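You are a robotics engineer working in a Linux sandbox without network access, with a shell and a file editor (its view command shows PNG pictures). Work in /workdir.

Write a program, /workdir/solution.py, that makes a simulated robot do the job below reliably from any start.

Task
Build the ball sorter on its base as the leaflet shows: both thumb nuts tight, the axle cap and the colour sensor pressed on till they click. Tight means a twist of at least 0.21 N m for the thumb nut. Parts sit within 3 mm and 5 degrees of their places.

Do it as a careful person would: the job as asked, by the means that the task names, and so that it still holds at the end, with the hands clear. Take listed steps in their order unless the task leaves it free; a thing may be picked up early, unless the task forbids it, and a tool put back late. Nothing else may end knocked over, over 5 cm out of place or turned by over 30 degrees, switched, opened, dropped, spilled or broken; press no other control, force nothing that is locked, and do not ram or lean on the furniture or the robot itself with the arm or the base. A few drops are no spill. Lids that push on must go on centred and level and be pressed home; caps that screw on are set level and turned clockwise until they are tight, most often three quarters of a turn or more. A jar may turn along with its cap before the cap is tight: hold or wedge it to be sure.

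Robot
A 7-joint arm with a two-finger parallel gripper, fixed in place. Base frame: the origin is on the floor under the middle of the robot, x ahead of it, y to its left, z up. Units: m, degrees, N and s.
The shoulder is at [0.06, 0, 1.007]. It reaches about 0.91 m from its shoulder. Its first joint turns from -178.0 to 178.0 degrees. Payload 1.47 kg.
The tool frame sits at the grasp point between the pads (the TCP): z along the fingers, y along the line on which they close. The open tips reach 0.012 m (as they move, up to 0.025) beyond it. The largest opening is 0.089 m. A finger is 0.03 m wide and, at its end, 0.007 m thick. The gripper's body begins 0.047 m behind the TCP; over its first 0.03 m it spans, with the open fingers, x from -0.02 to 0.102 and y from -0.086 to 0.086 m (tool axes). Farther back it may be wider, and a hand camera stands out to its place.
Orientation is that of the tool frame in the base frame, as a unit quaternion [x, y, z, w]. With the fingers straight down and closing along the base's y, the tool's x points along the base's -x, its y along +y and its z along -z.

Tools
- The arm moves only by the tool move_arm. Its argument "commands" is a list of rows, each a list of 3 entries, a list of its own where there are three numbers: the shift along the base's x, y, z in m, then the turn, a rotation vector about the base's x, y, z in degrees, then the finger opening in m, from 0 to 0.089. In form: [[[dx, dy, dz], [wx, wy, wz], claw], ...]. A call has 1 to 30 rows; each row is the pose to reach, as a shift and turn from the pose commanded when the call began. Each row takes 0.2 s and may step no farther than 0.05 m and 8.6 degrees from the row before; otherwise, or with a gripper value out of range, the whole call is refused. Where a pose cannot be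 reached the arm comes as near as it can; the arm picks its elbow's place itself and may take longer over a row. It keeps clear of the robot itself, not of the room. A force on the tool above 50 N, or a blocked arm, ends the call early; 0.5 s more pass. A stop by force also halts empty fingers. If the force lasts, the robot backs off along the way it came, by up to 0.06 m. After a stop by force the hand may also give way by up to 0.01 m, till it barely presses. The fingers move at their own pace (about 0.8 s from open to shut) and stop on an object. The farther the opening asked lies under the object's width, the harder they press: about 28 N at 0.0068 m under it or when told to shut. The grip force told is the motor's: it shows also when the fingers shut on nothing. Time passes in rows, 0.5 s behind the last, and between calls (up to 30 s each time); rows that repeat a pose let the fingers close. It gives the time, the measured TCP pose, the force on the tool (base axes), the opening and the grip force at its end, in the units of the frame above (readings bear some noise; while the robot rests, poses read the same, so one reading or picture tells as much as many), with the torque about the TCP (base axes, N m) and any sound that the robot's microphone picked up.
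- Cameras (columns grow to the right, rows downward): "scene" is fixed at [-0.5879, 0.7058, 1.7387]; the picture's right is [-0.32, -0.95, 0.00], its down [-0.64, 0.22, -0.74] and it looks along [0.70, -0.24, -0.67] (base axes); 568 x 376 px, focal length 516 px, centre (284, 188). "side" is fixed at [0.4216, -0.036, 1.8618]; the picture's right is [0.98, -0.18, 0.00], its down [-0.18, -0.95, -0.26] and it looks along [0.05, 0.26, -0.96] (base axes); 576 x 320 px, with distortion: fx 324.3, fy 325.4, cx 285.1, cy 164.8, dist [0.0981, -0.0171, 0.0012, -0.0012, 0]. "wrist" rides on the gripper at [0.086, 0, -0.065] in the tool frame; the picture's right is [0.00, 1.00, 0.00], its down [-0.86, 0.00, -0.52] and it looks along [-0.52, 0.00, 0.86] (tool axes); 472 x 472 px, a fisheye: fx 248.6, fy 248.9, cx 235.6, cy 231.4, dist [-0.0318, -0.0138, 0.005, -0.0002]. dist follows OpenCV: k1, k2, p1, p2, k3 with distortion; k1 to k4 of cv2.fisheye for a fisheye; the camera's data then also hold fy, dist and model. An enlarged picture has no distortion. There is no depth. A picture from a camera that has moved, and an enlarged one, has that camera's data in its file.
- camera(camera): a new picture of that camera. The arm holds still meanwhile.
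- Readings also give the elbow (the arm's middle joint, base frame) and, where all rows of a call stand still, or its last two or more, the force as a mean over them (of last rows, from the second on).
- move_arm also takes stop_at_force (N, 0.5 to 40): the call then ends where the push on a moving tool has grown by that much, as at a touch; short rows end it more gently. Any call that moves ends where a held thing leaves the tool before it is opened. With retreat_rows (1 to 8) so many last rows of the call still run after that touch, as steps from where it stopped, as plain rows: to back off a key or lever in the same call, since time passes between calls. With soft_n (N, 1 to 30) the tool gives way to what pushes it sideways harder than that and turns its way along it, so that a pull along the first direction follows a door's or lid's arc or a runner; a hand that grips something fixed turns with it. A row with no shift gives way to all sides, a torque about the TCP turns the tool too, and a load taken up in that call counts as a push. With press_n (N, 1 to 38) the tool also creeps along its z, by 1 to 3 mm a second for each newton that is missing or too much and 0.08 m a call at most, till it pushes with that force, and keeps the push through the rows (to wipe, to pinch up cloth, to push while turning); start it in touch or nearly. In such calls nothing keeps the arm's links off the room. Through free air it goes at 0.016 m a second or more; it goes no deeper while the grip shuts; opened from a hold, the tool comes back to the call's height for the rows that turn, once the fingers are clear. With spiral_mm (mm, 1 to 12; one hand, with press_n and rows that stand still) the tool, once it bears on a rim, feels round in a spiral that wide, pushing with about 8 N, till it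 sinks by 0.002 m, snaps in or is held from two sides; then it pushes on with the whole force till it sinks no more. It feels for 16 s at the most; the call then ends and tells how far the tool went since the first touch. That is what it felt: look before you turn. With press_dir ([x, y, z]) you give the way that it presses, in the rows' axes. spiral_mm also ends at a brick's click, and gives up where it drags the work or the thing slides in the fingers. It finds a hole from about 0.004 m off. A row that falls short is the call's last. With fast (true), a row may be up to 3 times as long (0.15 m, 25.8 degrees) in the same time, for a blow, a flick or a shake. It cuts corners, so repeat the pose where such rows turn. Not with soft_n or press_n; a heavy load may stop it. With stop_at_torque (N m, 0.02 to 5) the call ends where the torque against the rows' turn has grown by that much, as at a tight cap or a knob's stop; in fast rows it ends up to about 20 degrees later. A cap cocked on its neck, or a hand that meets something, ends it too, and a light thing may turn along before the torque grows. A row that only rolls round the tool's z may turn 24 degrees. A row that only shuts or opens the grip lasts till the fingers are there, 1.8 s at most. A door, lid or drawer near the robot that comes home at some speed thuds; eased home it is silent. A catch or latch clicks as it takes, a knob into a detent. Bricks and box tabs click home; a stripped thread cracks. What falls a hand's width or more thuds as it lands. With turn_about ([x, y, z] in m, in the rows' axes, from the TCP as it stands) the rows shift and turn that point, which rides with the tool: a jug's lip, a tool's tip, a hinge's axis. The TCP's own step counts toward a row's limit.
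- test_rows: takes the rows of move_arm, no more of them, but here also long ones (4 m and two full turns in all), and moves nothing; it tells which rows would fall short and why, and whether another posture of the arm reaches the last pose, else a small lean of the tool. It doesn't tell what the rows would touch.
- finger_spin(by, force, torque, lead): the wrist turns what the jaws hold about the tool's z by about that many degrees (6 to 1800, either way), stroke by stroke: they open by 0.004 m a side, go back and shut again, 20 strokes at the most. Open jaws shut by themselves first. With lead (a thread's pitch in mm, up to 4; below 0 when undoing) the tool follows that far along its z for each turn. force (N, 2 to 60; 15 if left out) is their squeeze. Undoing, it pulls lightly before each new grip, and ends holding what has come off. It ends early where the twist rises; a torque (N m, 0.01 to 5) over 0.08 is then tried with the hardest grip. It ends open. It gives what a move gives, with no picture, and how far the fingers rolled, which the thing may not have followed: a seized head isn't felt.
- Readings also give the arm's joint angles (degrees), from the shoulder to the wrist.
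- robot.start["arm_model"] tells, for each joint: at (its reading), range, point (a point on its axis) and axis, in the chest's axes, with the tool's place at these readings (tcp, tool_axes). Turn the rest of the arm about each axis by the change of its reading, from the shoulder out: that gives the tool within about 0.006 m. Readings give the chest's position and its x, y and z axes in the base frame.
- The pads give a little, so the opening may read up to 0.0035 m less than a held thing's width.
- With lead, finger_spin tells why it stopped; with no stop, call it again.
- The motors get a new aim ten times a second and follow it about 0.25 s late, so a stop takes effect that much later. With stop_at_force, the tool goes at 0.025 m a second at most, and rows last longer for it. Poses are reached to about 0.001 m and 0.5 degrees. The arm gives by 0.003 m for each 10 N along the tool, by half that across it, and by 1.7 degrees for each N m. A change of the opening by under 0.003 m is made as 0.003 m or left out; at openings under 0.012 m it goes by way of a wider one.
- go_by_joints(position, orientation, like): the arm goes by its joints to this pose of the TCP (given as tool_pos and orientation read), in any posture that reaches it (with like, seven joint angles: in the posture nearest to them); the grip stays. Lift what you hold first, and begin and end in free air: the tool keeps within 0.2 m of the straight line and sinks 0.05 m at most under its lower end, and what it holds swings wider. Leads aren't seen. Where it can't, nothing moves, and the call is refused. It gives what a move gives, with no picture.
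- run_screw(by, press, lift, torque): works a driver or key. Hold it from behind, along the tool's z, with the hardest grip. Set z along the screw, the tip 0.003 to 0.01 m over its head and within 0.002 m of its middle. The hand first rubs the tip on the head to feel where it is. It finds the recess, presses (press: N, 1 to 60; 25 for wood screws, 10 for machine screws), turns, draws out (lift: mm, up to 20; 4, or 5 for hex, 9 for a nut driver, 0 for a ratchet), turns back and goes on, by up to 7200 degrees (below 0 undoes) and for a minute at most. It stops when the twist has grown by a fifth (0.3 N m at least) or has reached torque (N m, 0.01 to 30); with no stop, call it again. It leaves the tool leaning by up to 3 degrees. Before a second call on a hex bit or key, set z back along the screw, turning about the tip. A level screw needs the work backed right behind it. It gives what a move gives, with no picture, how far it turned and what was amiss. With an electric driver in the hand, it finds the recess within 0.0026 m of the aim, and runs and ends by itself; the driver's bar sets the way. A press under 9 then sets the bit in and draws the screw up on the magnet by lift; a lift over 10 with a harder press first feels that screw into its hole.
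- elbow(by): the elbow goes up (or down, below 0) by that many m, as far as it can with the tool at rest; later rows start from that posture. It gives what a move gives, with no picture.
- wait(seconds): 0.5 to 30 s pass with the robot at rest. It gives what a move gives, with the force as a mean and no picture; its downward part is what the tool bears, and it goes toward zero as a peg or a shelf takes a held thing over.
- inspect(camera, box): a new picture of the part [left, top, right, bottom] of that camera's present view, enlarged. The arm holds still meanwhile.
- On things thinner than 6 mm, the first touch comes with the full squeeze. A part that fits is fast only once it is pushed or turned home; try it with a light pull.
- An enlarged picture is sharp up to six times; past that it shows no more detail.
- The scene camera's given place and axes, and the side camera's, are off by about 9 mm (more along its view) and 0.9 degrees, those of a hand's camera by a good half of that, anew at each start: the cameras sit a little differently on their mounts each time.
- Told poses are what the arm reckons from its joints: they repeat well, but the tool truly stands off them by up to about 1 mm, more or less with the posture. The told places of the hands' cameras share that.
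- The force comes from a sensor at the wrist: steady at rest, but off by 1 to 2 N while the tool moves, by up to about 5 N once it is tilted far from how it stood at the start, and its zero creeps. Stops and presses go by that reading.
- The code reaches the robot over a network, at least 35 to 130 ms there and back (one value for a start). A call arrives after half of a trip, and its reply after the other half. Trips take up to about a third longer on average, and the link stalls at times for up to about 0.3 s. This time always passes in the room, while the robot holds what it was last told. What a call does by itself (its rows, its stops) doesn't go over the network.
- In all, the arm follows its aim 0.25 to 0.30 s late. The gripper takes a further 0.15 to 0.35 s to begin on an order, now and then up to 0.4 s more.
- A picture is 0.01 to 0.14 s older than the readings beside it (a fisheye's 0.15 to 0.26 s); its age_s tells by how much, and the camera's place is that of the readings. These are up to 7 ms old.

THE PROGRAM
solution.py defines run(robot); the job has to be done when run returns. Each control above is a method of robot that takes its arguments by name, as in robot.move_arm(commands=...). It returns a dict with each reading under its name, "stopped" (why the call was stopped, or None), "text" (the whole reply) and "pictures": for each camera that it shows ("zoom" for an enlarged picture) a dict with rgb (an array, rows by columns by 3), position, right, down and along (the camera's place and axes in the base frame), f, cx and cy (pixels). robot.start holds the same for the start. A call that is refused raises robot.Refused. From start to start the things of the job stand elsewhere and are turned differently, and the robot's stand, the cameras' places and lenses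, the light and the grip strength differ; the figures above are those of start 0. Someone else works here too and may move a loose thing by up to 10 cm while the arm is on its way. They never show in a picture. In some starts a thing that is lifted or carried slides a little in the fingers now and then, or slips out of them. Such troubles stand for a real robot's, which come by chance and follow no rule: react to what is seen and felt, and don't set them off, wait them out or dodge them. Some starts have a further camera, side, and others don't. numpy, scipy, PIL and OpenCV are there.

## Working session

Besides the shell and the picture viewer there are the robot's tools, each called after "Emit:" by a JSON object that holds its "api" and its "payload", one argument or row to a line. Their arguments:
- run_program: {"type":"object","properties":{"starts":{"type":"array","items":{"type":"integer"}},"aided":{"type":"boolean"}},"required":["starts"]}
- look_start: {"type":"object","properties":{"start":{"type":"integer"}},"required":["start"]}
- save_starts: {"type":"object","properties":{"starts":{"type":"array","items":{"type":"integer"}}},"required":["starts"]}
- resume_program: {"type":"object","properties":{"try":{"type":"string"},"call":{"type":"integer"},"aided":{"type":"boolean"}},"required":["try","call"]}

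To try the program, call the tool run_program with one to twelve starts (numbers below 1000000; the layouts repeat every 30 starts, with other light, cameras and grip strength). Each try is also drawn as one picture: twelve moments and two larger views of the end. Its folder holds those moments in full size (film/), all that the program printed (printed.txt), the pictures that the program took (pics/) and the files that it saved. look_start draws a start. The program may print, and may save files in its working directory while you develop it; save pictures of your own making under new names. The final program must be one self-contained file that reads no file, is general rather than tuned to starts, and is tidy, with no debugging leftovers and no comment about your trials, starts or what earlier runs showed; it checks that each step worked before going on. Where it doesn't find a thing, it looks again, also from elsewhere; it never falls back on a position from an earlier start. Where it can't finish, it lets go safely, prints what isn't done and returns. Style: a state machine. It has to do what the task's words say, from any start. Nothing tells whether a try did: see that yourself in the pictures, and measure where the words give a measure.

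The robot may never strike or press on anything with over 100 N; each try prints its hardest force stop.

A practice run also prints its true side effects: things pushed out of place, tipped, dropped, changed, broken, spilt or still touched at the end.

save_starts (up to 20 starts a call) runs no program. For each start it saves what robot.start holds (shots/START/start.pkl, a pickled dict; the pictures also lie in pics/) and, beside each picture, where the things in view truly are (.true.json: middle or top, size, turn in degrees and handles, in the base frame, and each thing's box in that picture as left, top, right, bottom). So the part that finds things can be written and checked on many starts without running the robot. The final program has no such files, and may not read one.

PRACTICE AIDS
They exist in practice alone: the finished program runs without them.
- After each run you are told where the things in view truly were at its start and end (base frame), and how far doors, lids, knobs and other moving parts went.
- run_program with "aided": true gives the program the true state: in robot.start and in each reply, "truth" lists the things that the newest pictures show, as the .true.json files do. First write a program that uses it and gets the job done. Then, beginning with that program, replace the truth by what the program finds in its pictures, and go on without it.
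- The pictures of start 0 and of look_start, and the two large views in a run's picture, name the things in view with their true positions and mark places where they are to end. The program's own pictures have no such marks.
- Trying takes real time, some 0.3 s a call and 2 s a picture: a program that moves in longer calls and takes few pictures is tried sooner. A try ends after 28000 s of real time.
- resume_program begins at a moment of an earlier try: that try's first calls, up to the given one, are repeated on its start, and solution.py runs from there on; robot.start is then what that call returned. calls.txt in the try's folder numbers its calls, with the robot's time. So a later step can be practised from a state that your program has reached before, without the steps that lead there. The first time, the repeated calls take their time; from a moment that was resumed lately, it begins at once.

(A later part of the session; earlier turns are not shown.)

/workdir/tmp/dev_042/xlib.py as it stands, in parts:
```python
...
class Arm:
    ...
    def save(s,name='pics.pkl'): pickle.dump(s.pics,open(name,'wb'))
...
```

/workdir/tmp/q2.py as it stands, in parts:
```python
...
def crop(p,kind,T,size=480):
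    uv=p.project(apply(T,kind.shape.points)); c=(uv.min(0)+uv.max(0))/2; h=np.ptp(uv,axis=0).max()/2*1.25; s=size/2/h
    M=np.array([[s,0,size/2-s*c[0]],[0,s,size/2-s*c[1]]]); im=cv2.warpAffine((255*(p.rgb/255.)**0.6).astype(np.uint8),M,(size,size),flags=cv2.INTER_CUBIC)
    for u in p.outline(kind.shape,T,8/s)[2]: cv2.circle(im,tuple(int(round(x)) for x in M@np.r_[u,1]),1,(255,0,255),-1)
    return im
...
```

Emit:
{"api": "run_program", "payload": {
  "starts": [150,151,154,156,159,160,162,164,166,169,170,171]
}}

```text
start 150: the program ran to its end; ended at 1349 s after 538 calls; force stops 0; side effects: none; picture: runs/051_start150/film.png
truly, at the start (base frame, m): motor middle [0.515, 0.475, 0.763], turned -130.0 degrees; small gear middle [0.058, 0.597, 0.75], turned -27.0 degrees; large gear middle [0.166, 0.562, 0.761], turned 113.0 degrees; chute middle [0.103, 0.47, 0.769], turned 80.0 degrees; catch cup middle [0.514, 0.121, 0.754], turned 80.0 degrees; chute middle [0.258, 0.241, 0.769], turned 152.0 degrees; catch cup middle [0.677, 0.007, 0.754], turned 71.0 degrees; chute middle [0.237, 0.682, 0.769], turned -4.0 degrees; catch cup middle [0.569, 0.047, 0.754], turned -134.0 degrees; pillar middle [0.193, 0.363, 0.771], turned 4.0 degrees; pillar middle [0.33, 0.62, 0.771], turned -131.0 degrees; deck plate middle [0.753, 0.136, 0.765], turned -39.0 degrees; pocket disc middle [0.28, 0.492, 0.754], turned -39.0 degrees; feed tube middle [0.63, -0.081, 0.763], turned -128.0 degrees; hopper middle [0.122, 0.648, 0.761], turned -68.0 degrees; sensor bracket middle [0.386, 0.518, 0.76], turned -41.0 degrees
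truly, at the end (base frame, m): motor middle [0.479, 0.38, 0.775], turned -135.0 degrees; small gear middle [0.479, 0.38, 0.791], turned -88.0 degrees; large gear middle [0.449, 0.351, 0.802], turned 84.0 degrees; chute middle [0.382, 0.356, 0.781], turned 175.0 degrees; catch cup middle [0.325, 0.361, 0.766], turned 75.0 degrees; chute middle [0.402, 0.302, 0.781], turned -135.0 degrees; catch cup middle [0.361, 0.262, 0.766], turned 116.0 degrees; chute middle [0.455, 0.283, 0.781], turned -85.0 degrees; catch cup middle [0.46, 0.226, 0.766], turned -54.0 degrees; pillar middle [0.379, 0.419, 0.783], turned -12.0 degrees; pillar middle [0.518, 0.28, 0.783], turned -162.0 degrees; deck plate middle [0.456, 0.357, 0.825], turned -45.0 degrees; pocket disc middle [0.449, 0.35, 0.837], turned -55.0 degrees; feed tube middle [0.459, 0.408, 0.845], turned -100.0 degrees; hopper middle [0.456, 0.392, 0.877], turned -109.0 degrees; sensor bracket middle [0.52, 0.363, 0.842], turned -170.0 degrees
The ball sorter is built.

start 151: the program ran to its end; ended at 2468 s after 876 calls; force stops 0; side effects: none; picture: runs/051_start151/film.png
truly, at the start (base frame, m): motor middle [0.635, 0.057, 0.763], turned 108.0 degrees; small gear middle [0.373, 0.368, 0.75], turned 2.0 degrees; large gear middle [0.432, 0.305, 0.761], turned -175.0 degrees; chute middle [0.375, 0.132, 0.769], turned -40.0 degrees; catch cup middle [0.288, -0.188, 0.754], turned 46.0 degrees; chute middle [0.622, 0.409, 0.769], turned 61.0 degrees; catch cup middle [0.442, -0.254, 0.754], turned -65.0 degrees; chute middle [0.728, 0.194, 0.769], turned -176.0 degrees; catch cup middle [0.328, -0.299, 0.754], turned 29.0 degrees; pillar middle [0.695, 0.361, 0.771], turned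 -160.0 degrees; pillar middle [0.46, 0.186, 0.771], turned -44.0 degrees; deck plate middle [0.603, -0.399, 0.765], turned -71.0 degrees; pocket disc middle [0.571, 0.158, 0.754], turned -90.0 degrees; feed tube middle [0.353, -0.454, 0.763], turned -152.0 degrees; hopper middle [0.581, 0.317, 0.761], turned 128.0 degrees; sensor bracket middle [0.313, -0.051, 0.76], turned -151.0 degrees
truly, at the end (base frame, m): motor middle [0.56, -0.069, 0.775], turned 89.0 degrees; small gear middle [0.561, -0.069, 0.791], turned -58.0 degrees; large gear middle [0.518, -0.069, 0.802], turned 46.0 degrees; chute middle [0.475, -0.016, 0.781], turned 129.0 degrees; catch cup middle [0.439, 0.028, 0.766], turned 55.0 degrees; chute middle [0.45, -0.068, 0.781], turned 179.0 degrees; catch cup middle [0.393, -0.067, 0.766], turned -51.0 degrees; chute middle [0.473, -0.12, 0.781], turned -131.0 degrees; catch cup middle [0.436, -0.164, 0.766], turned 108.0 degrees; pillar middle [0.516, -0.167, 0.783], turned 153.0 degrees; pillar middle [0.519, 0.03, 0.783], turned -45.0 degrees; deck plate middle [0.528, -0.07, 0.825], turned -91.0 degrees; pocket disc middle [0.518, -0.069, 0.837], turned -101.0 degrees; feed tube middle [0.566, -0.037, 0.845], turned -146.0 degrees; hopper middle [0.553, -0.046, 0.877], turned 87.0 degrees; sensor bracket middle [0.577, -0.112, 0.842], turned 143.0 degrees
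The ball sorter is built.

start 154: the program ran to its end; ended at 1336 s after 537 calls; force stops 0; side effects: none; picture: runs/051_start154/film.png
truly, at the start (base frame, m): motor middle [0.217, 0.441, 0.763], turned -121.0 degrees; small gear middle [0.105, 0.619, 0.75], turned -101.0 degrees; large gear middle [0.161, 0.511, 0.761], turned -112.0 degrees; chute middle [0.578, 0.506, 0.769], turned 119.0 degrees; catch cup middle [0.758, 0.018, 0.754], turned 29.0 degrees; chute middle [0.318, 0.499, 0.769], turned 56.0 degrees; catch cup middle [0.304, 0.261, 0.754], turned -5.0 degrees; chute middle [0.372, 0.456, 0.769], turned 21.0 degrees; catch cup middle [0.621, -0.03, 0.754], turned 98.0 degrees; pillar middle [0.295, 0.409, 0.771], turned 178.0 degrees; pillar middle [0.182, 0.609, 0.771], turned 157.0 degrees; deck plate middle [0.796, 0.197, 0.765], turned 150.0 degrees; pocket disc middle [0.412, 0.592, 0.754], turned -43.0 degrees; feed tube middle [0.56, 0.045, 0.763], turned 30.0 degrees; hopper middle [0.261, 0.669, 0.761], turned 115.0 degrees; sensor bracket middle [0.502, 0.532, 0.76], turned -132.0 degrees
truly, at the end (base frame, m): motor middle [0.55, 0.38, 0.775], turned -135.0 degrees; small gear middle [0.551, 0.38, 0.791], turned -146.0 degrees; large gear middle [0.52, 0.35, 0.802], turned -154.0 degrees; chute middle [0.453, 0.356, 0.781], turned 175.0 degrees; catch cup middle [0.396, 0.361, 0.766], turned 39.0 degrees; chute middle [0.473, 0.303, 0.781], turned -135.0 degrees; catch cup middle [0.432, 0.262, 0.766], turned -18.0 degrees; chute middle [0.526, 0.283, 0.781], turned -85.0 degrees; catch cup middle [0.53, 0.226, 0.766], turned 178.0 degrees; pillar middle [0.451, 0.42, 0.783], turned 162.0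 degrees; pillar middle [0.59, 0.281, 0.783], turned 111.0 degrees; deck plate middle [0.527, 0.357, 0.825], turned -45.0 degrees; pocket disc middle [0.52, 0.35, 0.837], turned -55.0 degrees; feed tube middle [0.529, 0.407, 0.845], turned -100.0 degrees; hopper middle [0.526, 0.39, 0.877], turned 74.0 degrees; sensor bracket middle [0.591, 0.362, 0.842], turned -170.0 degrees
The ball sorter is built.

start 156: the program ran to its end; ended at 1323 s after 517 calls; force stops 0; side effects: none; picture: runs/051_start156/film.png
truly, at the start (base frame, m): motor middle [0.147, 0.611, 0.763], turned 80.0 degrees; small gear middle [0.051, 0.488, 0.75], turned 12.0 degrees; large gear middle [-0.009, 0.525, 0.761], turned 127.0 degrees; chute middle [0.204, 0.311, 0.769], turned 107.0 degrees; catch cup middle [0.564, -0.04, 0.754], turned -113.0 degrees; chute middle [0.091, 0.548, 0.769], turned 2.0 degrees; catch cup middle [0.336, 0.171, 0.754], turned 150.0 degrees; chute middle [0.157, 0.368, 0.769], turned 29.0 degrees; catch cup middle [0.416, 0.118, 0.754], turned -118.0 degrees; pillar middle [-0.014, 0.617, 0.771], turned 101.0 degrees; pillar middle [0.138, 0.445, 0.771], turned 23.0 degrees; deck plate middle [0.551, 0.215, 0.765], turned 46.0 degrees; pocket disc middle [0.314, 0.633, 0.754], turned 16.0 degrees; feed tube middle [0.582, 0.031, 0.763], turned -40.0 degrees; hopper middle [0.163, 0.723, 0.761], turned -147.0 degrees; sensor bracket middle [0.549, 0.502, 0.76], turned -167.0 degrees
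truly, at the end (base frame, m): motor middle [0.443, 0.414, 0.775], turned 45.0 degrees; small gear middle [0.443, 0.414, 0.791], turned -27.0 degrees; large gear middle [0.413, 0.384, 0.802], turned 67.0 degrees; chute middle [0.345, 0.39, 0.781], turned 175.0 degrees; catch cup middle [0.288, 0.395, 0.766], turned -103.0 degrees; chute middle [0.365, 0.336, 0.781], turned -135.0 degrees; catch cup middle [0.324, 0.296, 0.766], turned 165.0 degrees; chute middle [0.418, 0.317, 0.781], turned -85.0 degrees; catch cup middle [0.423, 0.259, 0.766], turned -53.0 degrees; pillar middle [0.482, 0.314, 0.783], turned 42.0 degrees; pillar middle [0.344, 0.454, 0.783], turned 8.0 degrees; deck plate middle [0.419, 0.391, 0.825], turned -46.0 degrees; pocket disc middle [0.413, 0.384, 0.837], turned 35.0 degrees; feed tube middle [0.423, 0.441, 0.845], turned -101.0 degrees; hopper middle [0.42, 0.425, 0.877], turned -172.0 degrees; sensor bracket middle [0.484, 0.396, 0.842], turned -171.0 degrees
The ball sorter is built.

start 159: the program ran to its end; ended at 1459 s after 590 calls; force stops 0; side effects: none; picture: runs/051_start159/film.png
truly, at the start (base frame, m): motor middle [0.323, 0.443, 0.763], turned 140.0 degrees; small gear middle [0.142, 0.664, 0.75], turned -16.0 degrees; large gear middle [0.336, 0.308, 0.761], turned 70.0 degrees; chute middle [0.103, 0.597, 0.769], turned -37.0 degrees; catch cup middle [0.67, -0.02, 0.754], turned -28.0 degrees; chute middle [0.48, 0.572, 0.769], turned -85.0 degrees; catch cup middle [0.612, 0.039, 0.754], turned 149.0 degrees; chute middle [0.414, 0.528, 0.769], turned 1.0 degrees; catch cup middle [0.707, 0.277, 0.754], turned 80.0 degrees; pillar middle [0.244, 0.42, 0.771], turned 55.0 degrees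; pillar middle [0.214, 0.612, 0.771], turned 21.0 degrees; deck plate middle [0.894, 0.03, 0.751], turned -178.0 degrees; pocket disc middle [0.364, 0.652, 0.754], turned 155.0 degrees; feed tube middle [0.63, 0.184, 0.763], turned -12.0 degrees; hopper middle [0.22, 0.49, 0.761], turned 119.0 degrees; sensor bracket middle [0.569, 0.566, 0.76], turned 130.0 degrees
truly, at the end (base frame, m): motor middle [0.585, 0.416, 0.775], turned 135.0 degrees; small gear middle [0.586, 0.416, 0.791], turned -56.0 degrees; chute middle [0.488, 0.391, 0.781], turned 175.0 degrees; catch cup middle [0.431, 0.396, 0.766], turned -18.0 degrees; chute middle [0.507, 0.338, 0.781], turned -135.0 degrees; catch cup middle [0.467, 0.297, 0.766], turned 178.0 degrees; chute middle [0.561, 0.318, 0.781], turned -85.0 degrees; catch cup middle [0.566, 0.262, 0.766], turned 129.0 degrees; pillar middle [0.486, 0.455, 0.783], turned 40.0 degrees; pillar middle [0.625, 0.317, 0.783], turned -23.0 degrees; deck plate middle [0.562, 0.394, 0.825], turned -45.0 degrees; pocket disc middle [0.555, 0.386, 0.837], turned 125.0 degrees; feed tube middle [0.565, 0.443, 0.845], turned -100.0 degrees; hopper middle [0.562, 0.425, 0.876], turned -79.0 degrees; sensor bracket middle [0.626, 0.399, 0.842], turned -170.0 degrees; thumb nut middle [0.624, 0.316, 0.831], turned -167.0 degrees
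The ball sorter is built.

start 160: the program ran to its end; ended at 1410 s after 554 calls; force stops 0; side effects: none; picture: runs/051_start160/film.png
truly, at the start (base frame, m): motor middle [0.135, 0.534, 0.763], turned 38.0 degrees; small gear middle [0.052, 0.587, 0.75], turned 93.0 degrees; large gear middle [0.101, 0.64, 0.761], turned -144.0 degrees; chute middle [0.501, 0.534, 0.769], turned -60.0 degrees; catch cup middle [0.475, 0.172, 0.754], turned 101.0 degrees; chute middle [0.248, 0.554, 0.769], turned 71.0 degrees; catch cup middle [0.347, 0.243, 0.754], turned -62.0 degrees; chute middle [0.283, 0.504, 0.769], turned 33.0 degrees; catch cup middle [0.743, 0.161, 0.754], turned 83.0 degrees; pillar middle [0.112, 0.75, 0.771], turned -134.0 degrees; pillar middle [0.314, 0.795, 0.771], turned 46.0 degrees; deck plate middle [0.625, 0.283, 0.764], turned -136.0 degrees; pocket disc middle [0.364, 0.654, 0.754], turned -90.0 degrees; feed tube middle [0.647, -0.006, 0.763], turned 163.0 degrees; hopper middle [0.259, 0.748, 0.761], turned 70.0 degrees; sensor bracket middle [0.592, 0.47, 0.76], turned 119.0 degrees
truly, at the end (base frame, m): motor middle [0.479, 0.451, 0.775], turned 45.0 degrees; small gear middle [0.479, 0.451, 0.791], turned 47.0 degrees; large gear middle [0.449, 0.421, 0.802], turned 174.0 degrees; chute middle [0.381, 0.427, 0.781], turned 175.0 degrees; catch cup middle [0.324, 0.431, 0.766], turned 81.0 degrees; chute middle [0.401, 0.374, 0.781], turned -135.0 degrees; catch cup middle [0.361, 0.333, 0.766], turned -61.0 degrees; chute middle [0.455, 0.354, 0.781], turned -85.0 degrees; catch cup middle [0.46, 0.297, 0.766], turned 149.0 degrees; pillar middle [0.38, 0.491, 0.783], turned -165.0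 degrees; pillar middle [0.519, 0.352, 0.783], turned 60.0 degrees; deck plate middle [0.456, 0.429, 0.825], turned -45.0 degrees; pocket disc middle [0.449, 0.421, 0.837], turned -145.0 degrees; feed tube middle [0.458, 0.479, 0.845], turned -100.0 degrees; hopper middle [0.456, 0.462, 0.877], turned 47.0 degrees; sensor bracket middle [0.52, 0.435, 0.842], turned -170.0 degrees
The ball sorter is built.

start 162: the program ran to its end; ended at 1322 s after 523 calls; force stops 0; side effects: none; picture: runs/051_start162/film.png
truly, at the start (base frame, m): motor middle [0.268, 0.362, 0.763], turned -46.0 degrees; small gear middle [0.203, 0.324, 0.75], turned 70.0 degrees; large gear middle [0.226, 0.49, 0.761], turned -45.0 degrees; chute middle [0.349, 0.406, 0.769], turned 153.0 degrees; catch cup middle [0.665, -0.002, 0.754], turned 132.0 degrees; chute middle [0.231, 0.613, 0.769], turned -168.0 degrees; catch cup middle [0.391, 0.117, 0.754], turned 60.0 degrees; chute middle [0.268, 0.275, 0.769], turned -129.0 degrees; catch cup middle [0.55, 0.024, 0.754], turned 14.0 degrees; pillar middle [0.117, 0.598, 0.771], turned 29.0 degrees; pillar middle [0.189, 0.421, 0.771], turned 61.0 degrees; deck plate middle [0.749, 0.097, 0.765], turned -49.0 degrees; pocket disc middle [0.42, 0.496, 0.754], turned -45.0 degrees; feed tube middle [0.465, 0.045, 0.763], turned 90.0 degrees; hopper middle [0.452, 0.643, 0.761], turned -84.0 degrees; sensor bracket middle [0.511, 0.463, 0.76], turned -104.0 degrees
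truly, at the end (base frame, m): motor middle [0.55, 0.309, 0.775], turned -45.0 degrees; small gear middle [0.551, 0.31, 0.791], turned 48.0 degrees; large gear middle [0.52, 0.28, 0.802], turned -88.0 degrees; chute middle [0.453, 0.285, 0.781], turned 175.0 degrees; catch cup middle [0.396, 0.29, 0.766], turned 142.0 degrees; chute middle [0.473, 0.232, 0.781], turned -135.0 degrees; catch cup middle [0.432, 0.191, 0.766], turned 75.0 degrees; chute middle [0.525, 0.212, 0.781], turned -85.0 degrees; catch cup middle [0.53, 0.154, 0.766], turned 95.0 degrees; pillar middle [0.59, 0.21, 0.783], turned -46.0 degrees; pillar middle [0.451, 0.349, 0.783], turned 31.0 degrees; deck plate middle [0.528, 0.286, 0.825], turned -45.0 degrees; pocket disc middle [0.52, 0.28, 0.837], turned -55.0 degrees; feed tube middle [0.531, 0.336, 0.845], turned -100.0 degrees; hopper middle [0.528, 0.321, 0.877], turned -109.0 degrees; sensor bracket middle [0.593, 0.292, 0.842], turned -170.0 degrees
The ball sorter is built.

start 164: the program ran to its end; ended at 1534 s after 595 calls; force stops 0; side effects: none; picture: runs/051_start164/film.png
truly, at the start (base frame, m): motor middle [0.323, 0.2, 0.763], turned 24.0 degrees; small gear middle [0.607, 0.38, 0.75], turned 118.0 degrees; large gear middle [0.488, 0.24, 0.761], turned 113.0 degrees; chute middle [0.391, 0.353, 0.769], turned -94.0 degrees; catch cup middle [0.441, -0.494, 0.754], turned 155.0 degrees; chute middle [0.599, 0.193, 0.769], turned -167.0 degrees; catch cup middle [0.448, -0.413, 0.754], turned 72.0 degrees; chute middle [0.301, 0.033, 0.769], turned 79.0 degrees; catch cup middle [0.352, -0.34, 0.754], turned -40.0 degrees; pillar middle [0.3, 0.369, 0.771], turned 170.0 degrees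; pillar middle [0.426, 0.501, 0.771], turned 115.0 degrees; deck plate middle [0.656, -0.363, 0.762], turned 18.0 degrees; pocket disc middle [0.76, 0.332, 0.754], turned -153.0 degrees; feed tube middle [0.47, -0.2, 0.763], turned -42.0 degrees; hopper middle [0.477, 0.332, 0.761], turned 174.0 degrees; sensor bracket middle [0.626, 0.041, 0.76], turned -113.0 degrees
truly, at the end (base frame, m): motor middle [0.558, -0.02, 0.775], turned 0.0 degrees; small gear middle [0.558, -0.02, 0.791], turned 78.0 degrees; large gear middle [0.515, -0.02, 0.802], turned 87.0 degrees; chute middle [0.472, 0.032, 0.781], turned 130.0 degrees; catch cup middle [0.435, 0.076, 0.766], turned 164.0 degrees; chute middle [0.448, -0.02, 0.781], turned -180.0 degrees; catch cup middle [0.39, -0.02, 0.766], turned 117.0 degrees; chute middle [0.472, -0.072, 0.781], turned -130.0 degrees; catch cup middle [0.435, -0.116, 0.766], turned 40.0 degrees; pillar middle [0.515, 0.079, 0.783], turned 124.0 degrees; pillar middle [0.514, -0.118, 0.783], turned 39.0 degrees; deck plate middle [0.525, -0.02, 0.825], turned -90.0 degrees; pocket disc middle [0.515, -0.02, 0.837], turned 170.0 degrees; feed tube middle [0.562, 0.014, 0.845], turned -145.0 degrees; hopper middle [0.548, 0.004, 0.877], turned 135.0 degrees; sensor bracket middle [0.575, -0.061, 0.842], turned 145.0 degrees
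The ball sorter is built.

start 166: the program ran to its end; ended at 1408 s after 552 calls; force stops 0; side effects: none; picture: runs/051_start166/film.png
truly, at the start (base frame, m): motor middle [0.252, 0.449, 0.763], turned 115.0 degrees; small gear middle [0.359, 0.229, 0.75], turned -102.0 degrees; large gear middle [0.248, 0.546, 0.761], turned -24.0 degrees; chute middle [0.282, 0.39, 0.769], turned -115.0 degrees; catch cup middle [0.626, -0.009, 0.754], turned -3.0 degrees; chute middle [0.085, 0.616, 0.769], turned -172.0 degrees; catch cup middle [0.727, 0.027, 0.754], turned 39.0 degrees; chute middle [0.284, 0.287, 0.769], turned -150.0 degrees; catch cup middle [0.828, -0.003, 0.754], turned -152.0 degrees; pillar middle [0.186, 0.64, 0.771], turned -123.0 degrees; pillar middle [0.184, 0.466, 0.771], turned 106.0 degrees; deck plate middle [0.748, 0.194, 0.765], turned -54.0 degrees; pocket disc middle [0.408, 0.572, 0.754], turned -52.0 degrees; feed tube middle [0.565, 0.057, 0.763], turned -100.0 degrees; hopper middle [0.294, 0.638, 0.761], turned 102.0 degrees; sensor bracket middle [0.626, 0.456, 0.76], turned -11.0 degrees
truly, at the end (base frame, m): motor middle [0.55, 0.38, 0.775], turned 45.0 degrees; small gear middle [0.55, 0.38, 0.791], turned -102.0 degrees; large gear middle [0.52, 0.35, 0.802], turned -72.0 degrees; chute middle [0.453, 0.356, 0.781], turned 175.0 degrees; catch cup middle [0.396, 0.361, 0.766], turned 7.0 degrees; chute middle [0.473, 0.302, 0.781], turned -135.0 degrees; catch cup middle [0.432, 0.262, 0.766], turned 72.0 degrees; chute middle [0.526, 0.283, 0.781], turned -85.0 degrees; catch cup middle [0.531, 0.225, 0.766], turned -56.0 degrees; pillar middle [0.59, 0.281, 0.783], turned -168.0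 degrees; pillar middle [0.451, 0.42, 0.783], turned 76.0 degrees; deck plate middle [0.527, 0.358, 0.825], turned -45.0 degrees; pocket disc middle [0.52, 0.351, 0.837], turned -55.0 degrees; feed tube middle [0.53, 0.408, 0.845], turned -100.0 degrees; hopper middle [0.527, 0.391, 0.877], turned 61.0 degrees; sensor bracket middle [0.592, 0.363, 0.842], turned -170.0 degrees
The ball sorter is built.

start 169: the program ran to its end; ended at 1307 s after 519 calls; force stops 0; side effects: none; picture: runs/051_start169/film.png
truly, at the start (base frame, m): motor middle [0.704, 0.191, 0.763], turned 36.0 degrees; small gear middle [0.399, 0.004, 0.75], turned 24.0 degrees; large gear middle [0.438, 0.252, 0.761], turned 57.0 degrees; chute middle [0.453, 0.065, 0.769], turned 169.0 degrees; catch cup middle [0.496, -0.449, 0.754], turned 55.0 degrees; chute middle [0.544, 0.169, 0.769], turned 86.0 degrees; catch cup middle [0.418, -0.234, 0.754], turned -12.0 degrees; chute middle [0.628, 0.256, 0.769], turned 86.0 degrees; catch cup middle [0.421, -0.313, 0.754], turned 175.0 degrees; pillar middle [0.485, 0.119, 0.771], turned -17.0 degrees; pillar middle [0.428, 0.178, 0.771], turned 125.0 degrees; deck plate middle [0.715, -0.421, 0.765], turned -99.0 degrees; pocket disc middle [0.654, 0.092, 0.754], turned -86.0 degrees; feed tube middle [0.539, -0.559, 0.763], turned 159.0 degrees; hopper middle [0.78, 0.179, 0.761], turned 174.0 degrees; sensor bracket middle [0.737, -0.013, 0.76], turned 15.0 degrees
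truly, at the end (base frame, m): motor middle [0.658, -0.12, 0.775], turned 0.0 degrees; small gear middle [0.658, -0.12, 0.791], turned 19.0 degrees; large gear middle [0.615, -0.12, 0.802], turned 13.0 degrees; chute middle [0.572, -0.068, 0.781], turned 130.0 degrees; catch cup middle [0.536, -0.024, 0.766], turned 65.0 degrees; chute middle [0.548, -0.12, 0.781], turned 180.0 degrees; catch cup middle [0.491, -0.12, 0.766], turned -13.0 degrees; chute middle [0.572, -0.172, 0.781], turned -130.0 degrees; catch cup middle [0.535, -0.216, 0.766], turned -105.0 degrees; pillar middle [0.616, -0.218, 0.783], turned -48.0 degrees; pillar middle [0.616, -0.022, 0.783], turned 95.0 degrees; deck plate middle [0.626, -0.121, 0.825], turned -90.0 degrees; pocket disc middle [0.615, -0.12, 0.837], turned -100.0 degrees; feed tube middle [0.663, -0.087, 0.845], turned -145.0 degrees; hopper middle [0.65, -0.097, 0.877], turned 150.0 degrees; sensor bracket middle [0.676, -0.162, 0.842], turned 145.0 degrees
The ball sorter is built.

start 170: the program ran to its end; ended at 1329 s after 514 calls; force stops 0; side effects: none; picture: runs/051_start170/film.png
truly, at the start (base frame, m): motor middle [0.106, 0.643, 0.763], turned -105.0 degrees; small gear middle [0.11, 0.499, 0.75], turned -23.0 degrees; large gear middle [0.202, 0.442, 0.761], turned -56.0 degrees; chute middle [0.283, 0.396, 0.769], turned -29.0 degrees; catch cup middle [0.734, -0.1, 0.754], turned 135.0 degrees; chute middle [0.295, 0.492, 0.769], turned 25.0 degrees; catch cup middle [0.653, -0.068, 0.754], turned -64.0 degrees; chute middle [0.146, 0.576, 0.769], turned 6.0 degrees; catch cup middle [0.601, 0.085, 0.754], turned 178.0 degrees; pillar middle [0.054, 0.594, 0.771],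 turned 28.0 degrees; pillar middle [0.26, 0.63, 0.771], turned 94.0 degrees; deck plate middle [0.752, 0.187, 0.765], turned -52.0 degrees; pocket disc middle [0.39, 0.667, 0.754], turned 134.0 degrees; feed tube middle [0.55, -0.012, 0.763], turned 58.0 degrees; hopper middle [0.258, 0.739, 0.761], turned -34.0 degrees; sensor bracket middle [0.578, 0.382, 0.76], turned 39.0 degrees
truly, at the end (base frame, m): motor middle [0.515, 0.345, 0.775], turned -135.0 degrees; small gear middle [0.515, 0.345, 0.791], turned -72.0 degrees; large gear middle [0.485, 0.315, 0.802], turned -105.0 degrees; chute middle [0.417, 0.321, 0.781], turned 175.0 degrees; catch cup middle [0.36, 0.326, 0.766], turned 159.0 degrees; chute middle [0.437, 0.268, 0.781], turned -135.0 degrees; catch cup middle [0.396, 0.227, 0.766], turned -35.0 degrees; chute middle [0.49, 0.248, 0.781], turned -85.0 degrees; catch cup middle [0.496, 0.191, 0.766], turned -117.0 degrees; pillar middle [0.415, 0.385, 0.783], turned -17.0 degrees; pillar middle [0.554, 0.246, 0.783], turned 49.0 degrees; deck plate middle [0.492, 0.322, 0.825], turned -45.0 degrees; pocket disc middle [0.485, 0.315, 0.837], turned 125.0 degrees; feed tube middle [0.495, 0.372, 0.845], turned -100.0 degrees; hopper middle [0.492, 0.355, 0.877], turned -73.0 degrees; sensor bracket middle [0.556, 0.328, 0.842], turned -170.0 degrees
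The ball sorter is built.

start 171: the program ran to its end; ended at 1386 s after 555 calls; force stops 0; side effects: none; picture: runs/051_start171/film.png
truly, at the start (base frame, m): motor middle [0.212, 0.498, 0.763], turned 95.0 degrees; small gear middle [0.153, 0.68, 0.75], turned -12.0 degrees; large gear middle [0.113, 0.458, 0.761], turned -156.0 degrees; chute middle [0.156, 0.547, 0.769], turned 4.0 degrees; catch cup middle [0.412, 0.174, 0.754], turned 53.0 degrees; chute middle [0.263, 0.708, 0.769], turned 106.0 degrees; catch cup middle [0.56, 0.166, 0.754], turned -128.0 degrees; chute middle [0.285, 0.443, 0.769], turned 13.0 degrees; catch cup middle [0.537, 0.087, 0.754], turned 76.0 degrees; pillar middle [0.209, 0.383, 0.771], turned -70.0 degrees; pillar middle [0.176, 0.731, 0.771], turned -119.0 degrees; deck plate middle [0.755, 0.192, 0.765], turned -32.0 degrees; pocket disc middle [0.359, 0.568, 0.754], turned -163.0 degrees; feed tube middle [0.77, -0.034, 0.763], turned 65.0 degrees; hopper middle [0.045, 0.577, 0.761], turned 135.0 degrees; sensor bracket middle [0.487, 0.612, 0.76], turned -52.0 degrees
truly, at the end (base frame, m): motor middle [0.514, 0.416, 0.775], turned 45.0 degrees; small gear middle [0.514, 0.416, 0.791], turned -133.0 degrees; large gear middle [0.484, 0.386, 0.802], turned 174.0 degrees; chute middle [0.417, 0.391, 0.781], turned 175.0 degrees; catch cup middle [0.36, 0.396, 0.766], turned 33.0 degrees; chute middle [0.436, 0.338, 0.781], turned -135.0 degrees; catch cup middle [0.396, 0.297, 0.766], turned -98.0 degrees; chute middle [0.49, 0.319, 0.781], turned -85.0 degrees; catch cup middle [0.496, 0.261, 0.766], turned 141.0 degrees; pillar middle [0.414, 0.455, 0.783], turned -100.0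 degrees; pillar middle [0.553, 0.316, 0.783], turned -164.0 degrees; deck plate middle [0.491, 0.392, 0.825], turned -45.0 degrees; pocket disc middle [0.484, 0.385, 0.837], turned -145.0 degrees; feed tube middle [0.494, 0.442, 0.845], turned -100.0 degrees; hopper middle [0.491, 0.426, 0.877], turned 95.0 degrees; sensor bracket middle [0.556, 0.398, 0.842], turned -170.0 degrees
The ball sorter is built.
```

```bash
cd /workdir; cmp solution.py tmp/sol_final_c.py && echo same; ls runs/051_start151 runs/051_start151/film; cat runs/051_start151/printed.txt; wc -l runs/051_start151/calls.txt; head -5 runs/051_start151/calls.txt
```

```text
same
runs/051_start151:
calls.txt
film
film.png
pics
printed.txt
solution.py

runs/051_start151/film:
00_0s.png
01_43s.png
02_83s.png
03_158s.png
04_249s.png
05_422s.png
06_632s.png
07_1059s.png
08_1509s.png
09_1769s.png
10_2154s.png
11_2468s.png
The ball sorter is built.
876 runs/051_start151/calls.txt
1 1.4 s move_arm
2 5.1 s go_by_joints
3 7.1 s move_arm
4 7.2 s inspect
5 13.1 s move_arm
```

View /workdir/runs/051_start151/film.png

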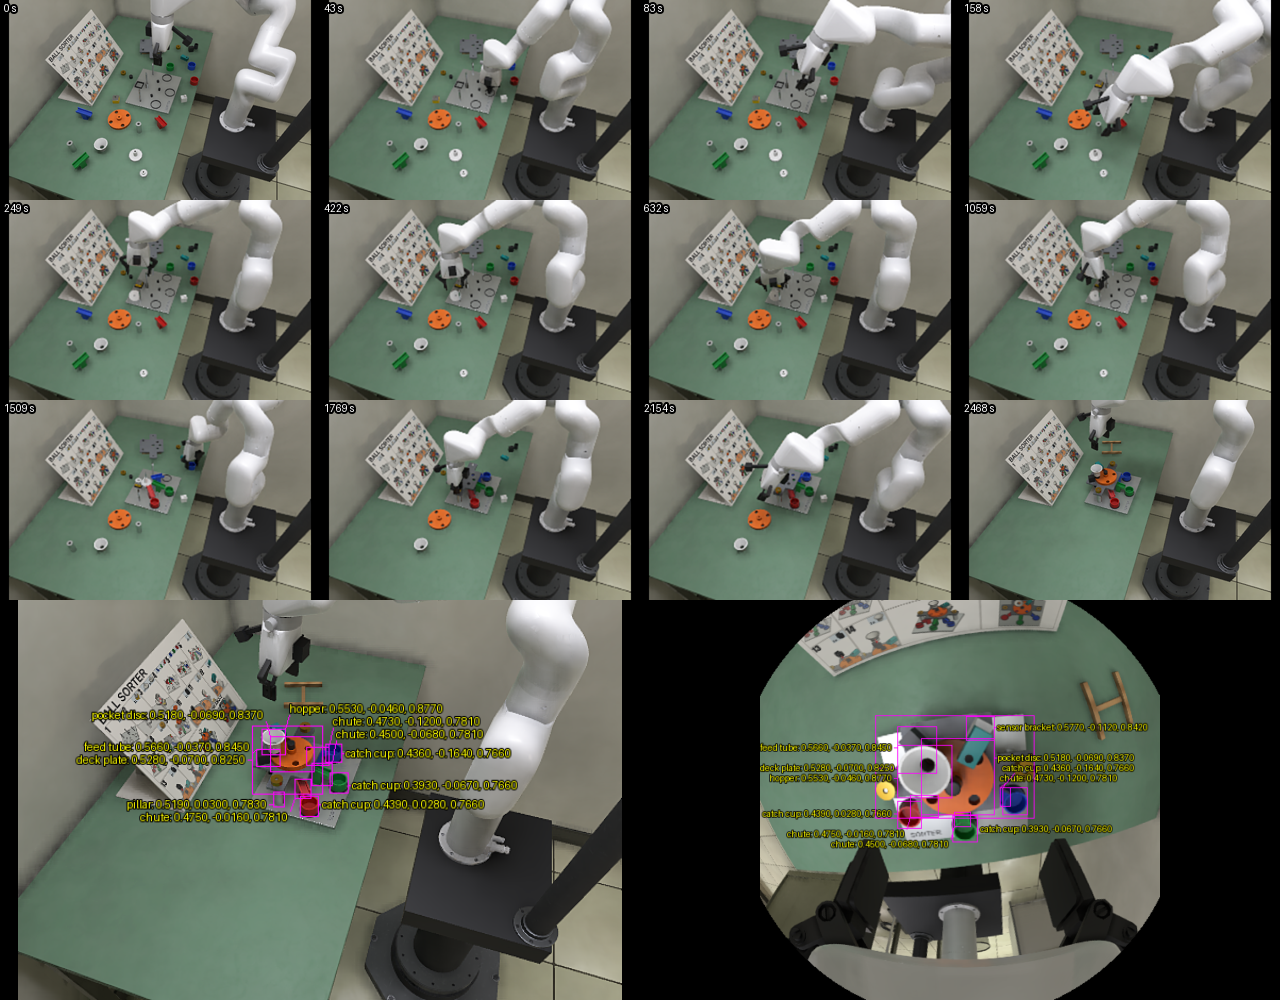

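```bash
cd /workdir; cat dev/mont.py; ls runs/051_start151/pics | grep -v json | wc -l; ls runs/051_start151/pics | grep -v json | head -80; sed -n 30,420p runs/051_start151/calls.txt | awk '{printf "%s:%s:%s  ", $1,$2,$4} NR%6==0{print ""}'
```

```text
import sys,pickle,cv2,numpy as np
def montage(ims,cols,out,scale=1,tags=None,gain=True):
    h=max(i.shape[0] for i in ims); w=max(i.shape[1] for i in ims); L=[]
    for k,i in enumerate(ims):
        c=np.zeros((h,w,3),np.uint8); c[:i.shape[0],:i.shape[1]]=(255*(i/255.)**0.7).astype(np.uint8) if gain else i
        c=cv2.resize(c,None,fx=scale,fy=scale,interpolation=cv2.INTER_CUBIC if scale>1 else cv2.INTER_AREA)
        if tags: cv2.putText(c,str(tags[k]),(3,14),0,0.45,(255,255,0),1)
        L.append(c)
    while len(L)%cols: L.append(np.zeros_like(L[0]))
    cv2.imwrite(out,np.vstack([np.hstack(L[i:i+cols]) for i in range(0,len(L),cols)])[...,::-1])
if __name__=='__main__':
    P=pickle.load(open(sys.argv[1],'rb')); idx=eval(sys.argv[2]) if sys.argv[2]!='all' else range(len(P))
    montage([P[i]['rgb'] for i in idx],int(sys.argv[3]),'tmp/a.png',float(sys.argv[4]) if len(sys.argv)>4 else 1,['%d %s'%(i,P[i]['tag']) for i in idx])
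237
000_scene.png
000_side.png
000_wrist.png
005_zoom.png
008_zoom.png
010_zoom.png
013_zoom.png
015_zoom.png
018_zoom.png
027_zoom.png
034_zoom.png
038_zoom.png
040_zoom.png
043_zoom.png
045_zoom.png
048_zoom.png
050_zoom.png
053_zoom.png
055_zoom.png
058_zoom.png
060_zoom.png
064_zoom.png
067_zoom.png
071_zoom.png
079_zoom.png
080_zoom.png
086_zoom.png
090_zoom.png
093_zoom.png
097_zoom.png
107_zoom.png
109_zoom.png
113_zoom.png
115_zoom.png
119_zoom.png
123_zoom.png
126_zoom.png
128_zoom.png
132_zoom.png
136_zoom.png
146_zoom.png
149_zoom.png
151_zoom.png
155_zoom.png
160_zoom.png
167_zoom.png
171_zoom.png
173_zoom.png
176_zoom.png
180_zoom.png
187_zoom.png
190_zoom.png
193_zoom.png
196_zoom.png
201_zoom.png
208_zoom.png
211_zoom.png
218_zoom.png
221_zoom.png
225_zoom.png
232_zoom.png
235_zoom.png
237_zoom.png
241_zoom.png
245_zoom.png
252_zoom.png
255_zoom.png
257_zoom.png
260_zoom.png
265_zoom.png
272_zoom.png
275_zoom.png
277_zoom.png
280_zoom.png
284_zoom.png
291_zoom.png
294_zoom.png
296_zoom.png
302_zoom.png
307_zoom.png
30:69.6:move_arm  31:69.6:inspect  32:72.3:move_arm  33:72.3:inspect  34:75.0:move_arm  35:75.1:inspect  
36:77.8:move_arm  37:77.8:inspect  38:80.7:move_arm  39:80.7:inspect  40:83.4:move_arm  41:83.5:inspect  
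42:86.1:move_arm  43:86.2:inspect  44:88.8:move_arm  45:88.9:inspect  46:91.6:move_arm  47:91.6:inspect  
48:121.4:move_arm  49:122.4:move_arm  50:122.4:inspect  51:124.7:move_arm  52:125.7:move_arm  53:125.7:inspect  
54:131.4:move_arm  55:132.6:move_arm  56:132.7:inspect  57:136.3:move_arm  58:137.7:move_arm  59:139.5:move_arm  
60:140.6:move_arm  61:142.3:move_arm  62:143.3:move_arm  63:143.5:inspect  64:144.1:inspect  65:145.3:move_arm  
66:149.0:move_arm  67:150.4:move_arm  68:152.0:move_arm  69:152.1:inspect  70:154.6:move_arm  71:158.0:move_arm  
72:158.0:inspect  73:160.4:move_arm  74:161.3:move_arm  75:161.4:inspect  76:168.6:move_arm  77:169.8:move_arm  
78:169.9:inspect  79:173.0:move_arm  80:174.4:move_arm  81:176.2:move_arm  82:177.5:move_arm  83:180.5:move_arm  
84:181.9:move_arm  85:183.8:move_arm  86:185.6:move_arm  87:185.6:inspect  88:188.5:move_arm  89:188.5:inspect  
90:196.0:move_arm  91:197.0:move_arm  92:197.1:inspect  93:201.8:move_arm  94:201.8:inspect  95:209.0:move_arm  
96:210.2:move_arm  97:210.2:inspect  98:232.1:move_arm  99:233.1:move_arm  100:233.1:inspect  101:235.6:move_arm  
102:236.6:move_arm  103:236.7:inspect  104:241.6:move_arm  105:241.6:inspect  106:248.8:move_arm  107:250.6:move_arm  
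108:250.6:inspect  109:282.8:move_arm  110:283.8:move_arm  111:283.8:inspect  112:287.8:move_arm  113:289.9:move_arm  
114:291.3:move_arm  115:292.3:move_arm  116:293.7:move_arm  117:295.1:move_arm  118:296.9:move_arm  119:300.1:move_arm  
120:300.1:inspect  121:302.6:move_arm  122:303.6:move_arm  123:303.6:inspect  124:308.5:move_arm  125:308.6:inspect  
126:315.7:move_arm  127:317.5:move_arm  128:317.5:inspect  129:354.1:move_arm  130:356.1:move_arm  131:357.1:move_arm  
132:357.1:inspect  133:361.1:move_arm  134:363.0:move_arm  135:364.4:move_arm  136:365.8:move_arm  137:367.6:move_arm  
138:372.2:move_arm  139:372.3:inspect  140:374.7:move_arm  141:375.9:move_arm  142:375.9:inspect  143:380.8:move_arm  
144:380.8:inspect  145:387.9:move_arm  146:389.7:move_arm  147:389.8:inspect  148:422.1:move_arm  149:423.1:move_arm  
150:423.2:inspect  151:427.3:move_arm  152:429.2:move_arm  153:430.6:move_arm  154:432.0:move_arm  155:433.8:move_arm  
156:437.0:move_arm  157:437.0:inspect  158:439.5:move_arm  159:440.5:move_arm  160:440.6:inspect  161:445.5:move_arm  
162:445.5:inspect  163:452.7:move_arm  164:454.4:move_arm  165:454.5:inspect  166:491.1:move_arm  167:493.1:move_arm  
168:494.1:move_arm  169:494.1:inspect  170:498.3:move_arm  171:500.2:move_arm  172:501.6:move_arm  173:503.2:move_arm  
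174:505.0:move_arm  175:509.8:move_arm  176:509.9:inspect  177:512.5:move_arm  178:513.4:move_arm  179:513.5:inspect  
180:515.0:move_arm  181:517.0:move_arm  182:519.2:go_by_joints  183:523.7:move_arm  184:524.7:move_arm  185:524.8:inspect  
186:531.9:move_arm  187:533.7:move_arm  188:533.7:inspect  189:566.1:move_arm  190:567.1:move_arm  191:567.2:inspect  
192:571.5:move_arm  193:573.6:move_arm  194:575.0:move_arm  195:576.4:move_arm  196:578.3:move_arm  197:581.6:move_arm  
198:581.7:inspect  199:584.2:move_arm  200:585.2:move_arm  201:585.2:inspect  202:590.2:move_arm  203:590.2:inspect  
204:597.4:move_arm  205:599.2:move_arm  206:599.2:inspect  207:631.6:move_arm  208:632.6:move_arm  209:632.6:inspect  
210:636.8:move_arm  211:639.0:move_arm  212:641.0:move_arm  213:642.4:move_arm  214:644.2:move_arm  215:647.2:move_arm  
216:647.2:inspect  217:649.7:move_arm  218:650.7:move_arm  219:650.8:inspect  220:655.7:move_arm  221:655.7:inspect  
222:662.9:move_arm  223:664.7:move_arm  224:664.7:inspect  225:701.3:move_arm  226:703.3:move_arm  227:704.3:move_arm  
228:704.3:inspect  229:708.7:move_arm  230:710.6:move_arm  231:712.0:move_arm  232:713.6:move_arm  233:715.5:move_arm  
234:720.2:move_arm  235:720.3:inspect  236:722.8:move_arm  237:723.8:move_arm  238:723.8:inspect  239:728.7:move_arm  
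240:728.8:inspect  241:735.9:move_arm  242:737.7:move_arm  243:737.8:inspect  244:770.5:move_arm  245:771.5:move_arm  
246:771.5:inspect  247:776.4:move_arm  248:778.3:move_arm  249:779.7:move_arm  250:781.3:move_arm  251:783.1:move_arm  
252:786.5:move_arm  253:786.6:inspect  254:789.1:move_arm  255:790.1:move_arm  256:790.1:inspect  257:795.0:move_arm  
258:795.0:inspect  259:796.7:move_arm  260:798.7:move_arm  261:801.7:go_by_joints  262:806.2:move_arm  263:807.2:move_arm  
264:807.2:inspect  265:843.8:move_arm  266:845.8:move_arm  267:846.8:move_arm  268:846.9:inspect  269:851.7:move_arm  
270:853.6:move_arm  271:855.2:move_arm  272:856.8:move_arm  273:858.6:move_arm  274:863.5:move_arm  275:863.5:inspect  
276:866.0:move_arm  277:867.0:move_arm  278:867.0:inspect  279:872.0:move_arm  280:872.0:inspect  281:873.6:move_arm  
282:875.6:move_arm  283:878.6:go_by_joints  284:883.1:move_arm  285:884.1:move_arm  286:884.1:inspect  287:920.7:move_arm  
288:922.7:move_arm  289:923.7:move_arm  290:923.8:inspect  291:927.7:move_arm  292:929.8:move_arm  293:931.6:move_arm  
294:933.0:move_arm  295:934.9:move_arm  296:939.5:move_arm  297:939.5:inspect  298:942.0:move_arm  299:943.0:move_arm  
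300:943.0:inspect  301:947.9:move_arm  302:948.0:inspect  303:955.1:move_arm  304:956.9:move_arm  305:956.9:inspect  
306:989.1:move_arm  307:990.1:move_arm  308:990.1:inspect  309:994.1:move_arm  310:996.2:move_arm  311:998.1:move_arm  
312:999.5:move_arm  313:1001.3:move_arm  314:1004.5:move_arm  315:1004.5:inspect  316:1007.0:move_arm  317:1008.0:move_arm  
318:1008.0:inspect  319:1013.0:move_arm  320:1013.0:inspect  321:1020.1:move_arm  322:1021.9:move_arm  323:1022.0:inspect  
324:1058.6:move_arm  325:1060.5:move_arm  326:1061.5:move_arm  327:1061.6:inspect  328:1065.8:move_arm  329:1067.9:move_arm  
330:1069.7:move_arm  331:1071.5:move_arm  332:1074.1:move_arm  333:1075.1:move_arm  334:1077.7:move_arm  335:1079.0:move_arm  
336:1080.4:move_arm  337:1082.3:move_arm  338:1086.1:move_arm  339:1086.2:inspect  340:1088.6:move_arm  341:1089.6:move_arm  
342:1089.7:inspect  343:1094.6:move_arm  344:1094.7:inspect  345:1096.2:move_arm  346:1098.2:move_arm  347:1101.3:go_by_joints  
348:1105.8:move_arm  349:1106.8:move_arm  350:1106.8:inspect  351:1138.6:move_arm  352:1139.6:move_arm  353:1139.7:inspect  
354:1144.2:move_arm  355:1145.8:move_arm  356:1147.7:move_arm  357:1151.8:move_arm  358:1152.8:move_arm  359:1155.2:move_arm  
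360:1156.8:move_arm  361:1158.2:move_arm  362:1160.2:move_arm  363:1164.5:move_arm  364:1164.7:inspect  365:1167.2:move_arm  
366:1168.2:move_arm  367:1168.3:inspect  368:1169.9:move_arm  369:1171.8:move_arm  370:1174.1:go_by_joints  371:1178.6:move_arm  
372:1179.6:move_arm  373:1179.6:inspect  374:1186.8:move_arm  375:1188.6:move_arm  376:1188.6:inspect  377:1222.6:move_arm  
378:1223.6:move_arm  379:1223.6:inspect  380:1226.8:move_arm  381:1228.4:move_arm  382:1230.2:move_arm  383:1231.7:move_arm  
384:1234.8:move_arm  385:1234.9:inspect  386:1244.8:inspect  387:1246.1:move_arm  388:1252.7:move_arm  389:1254.8:move_arm  
390:1256.2:move_arm  391:1257.8:move_arm  392:1257.8:inspect  393:1260.7:move_arm  394:1264.3:move_arm  395:1264.4:inspect  
396:1266.6:move_arm  397:1267.6:move_arm  398:1267.7:inspect  399:1272.5:move_arm  400:1273.9:move_arm  401:1273.9:inspect  
402:1276.3:move_arm  403:1277.9:move_arm  404:1279.7:move_arm  405:1283.8:move_arm  406:1283.8:inspect  407:1289.1:inspect  
408:1290.5:move_arm  409:1295.2:move_arm  410:1296.6:move_arm  411:1298.0:move_arm  412:1298.0:inspect  413:1300.8:move_arm  
414:1303.6:move_arm  415:1303.7:inspect  416:1305.8:move_arm  417:1306.8:move_arm  418:1306.9:inspect  419:1314.3:move_arm  
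420:1315.3:move_arm  
```

```bash
cd /workdir; python3 - <<'E'
from PIL import Image
import glob
fs=sorted(glob.glob('runs/051_start151/film/*.png'))[3:9]
ims=[Image.open(f).convert('RGB') for f in fs]
print(ims[0].size)
w,h=ims[0].size
M=Image.new('RGB',(3*500,2*500))
for i,im in enumerate(ims):
    c=im.crop((int(w*.3),int(h*.2),int(w*.3)+int(h*.5),int(h*.7))).resize((500,500),Image.LANCZOS)
    M.paste(c,((i%3)*500,(i//3)*500))
M.save('tmp/a.png')
E
```

```text
(640, 400)
```

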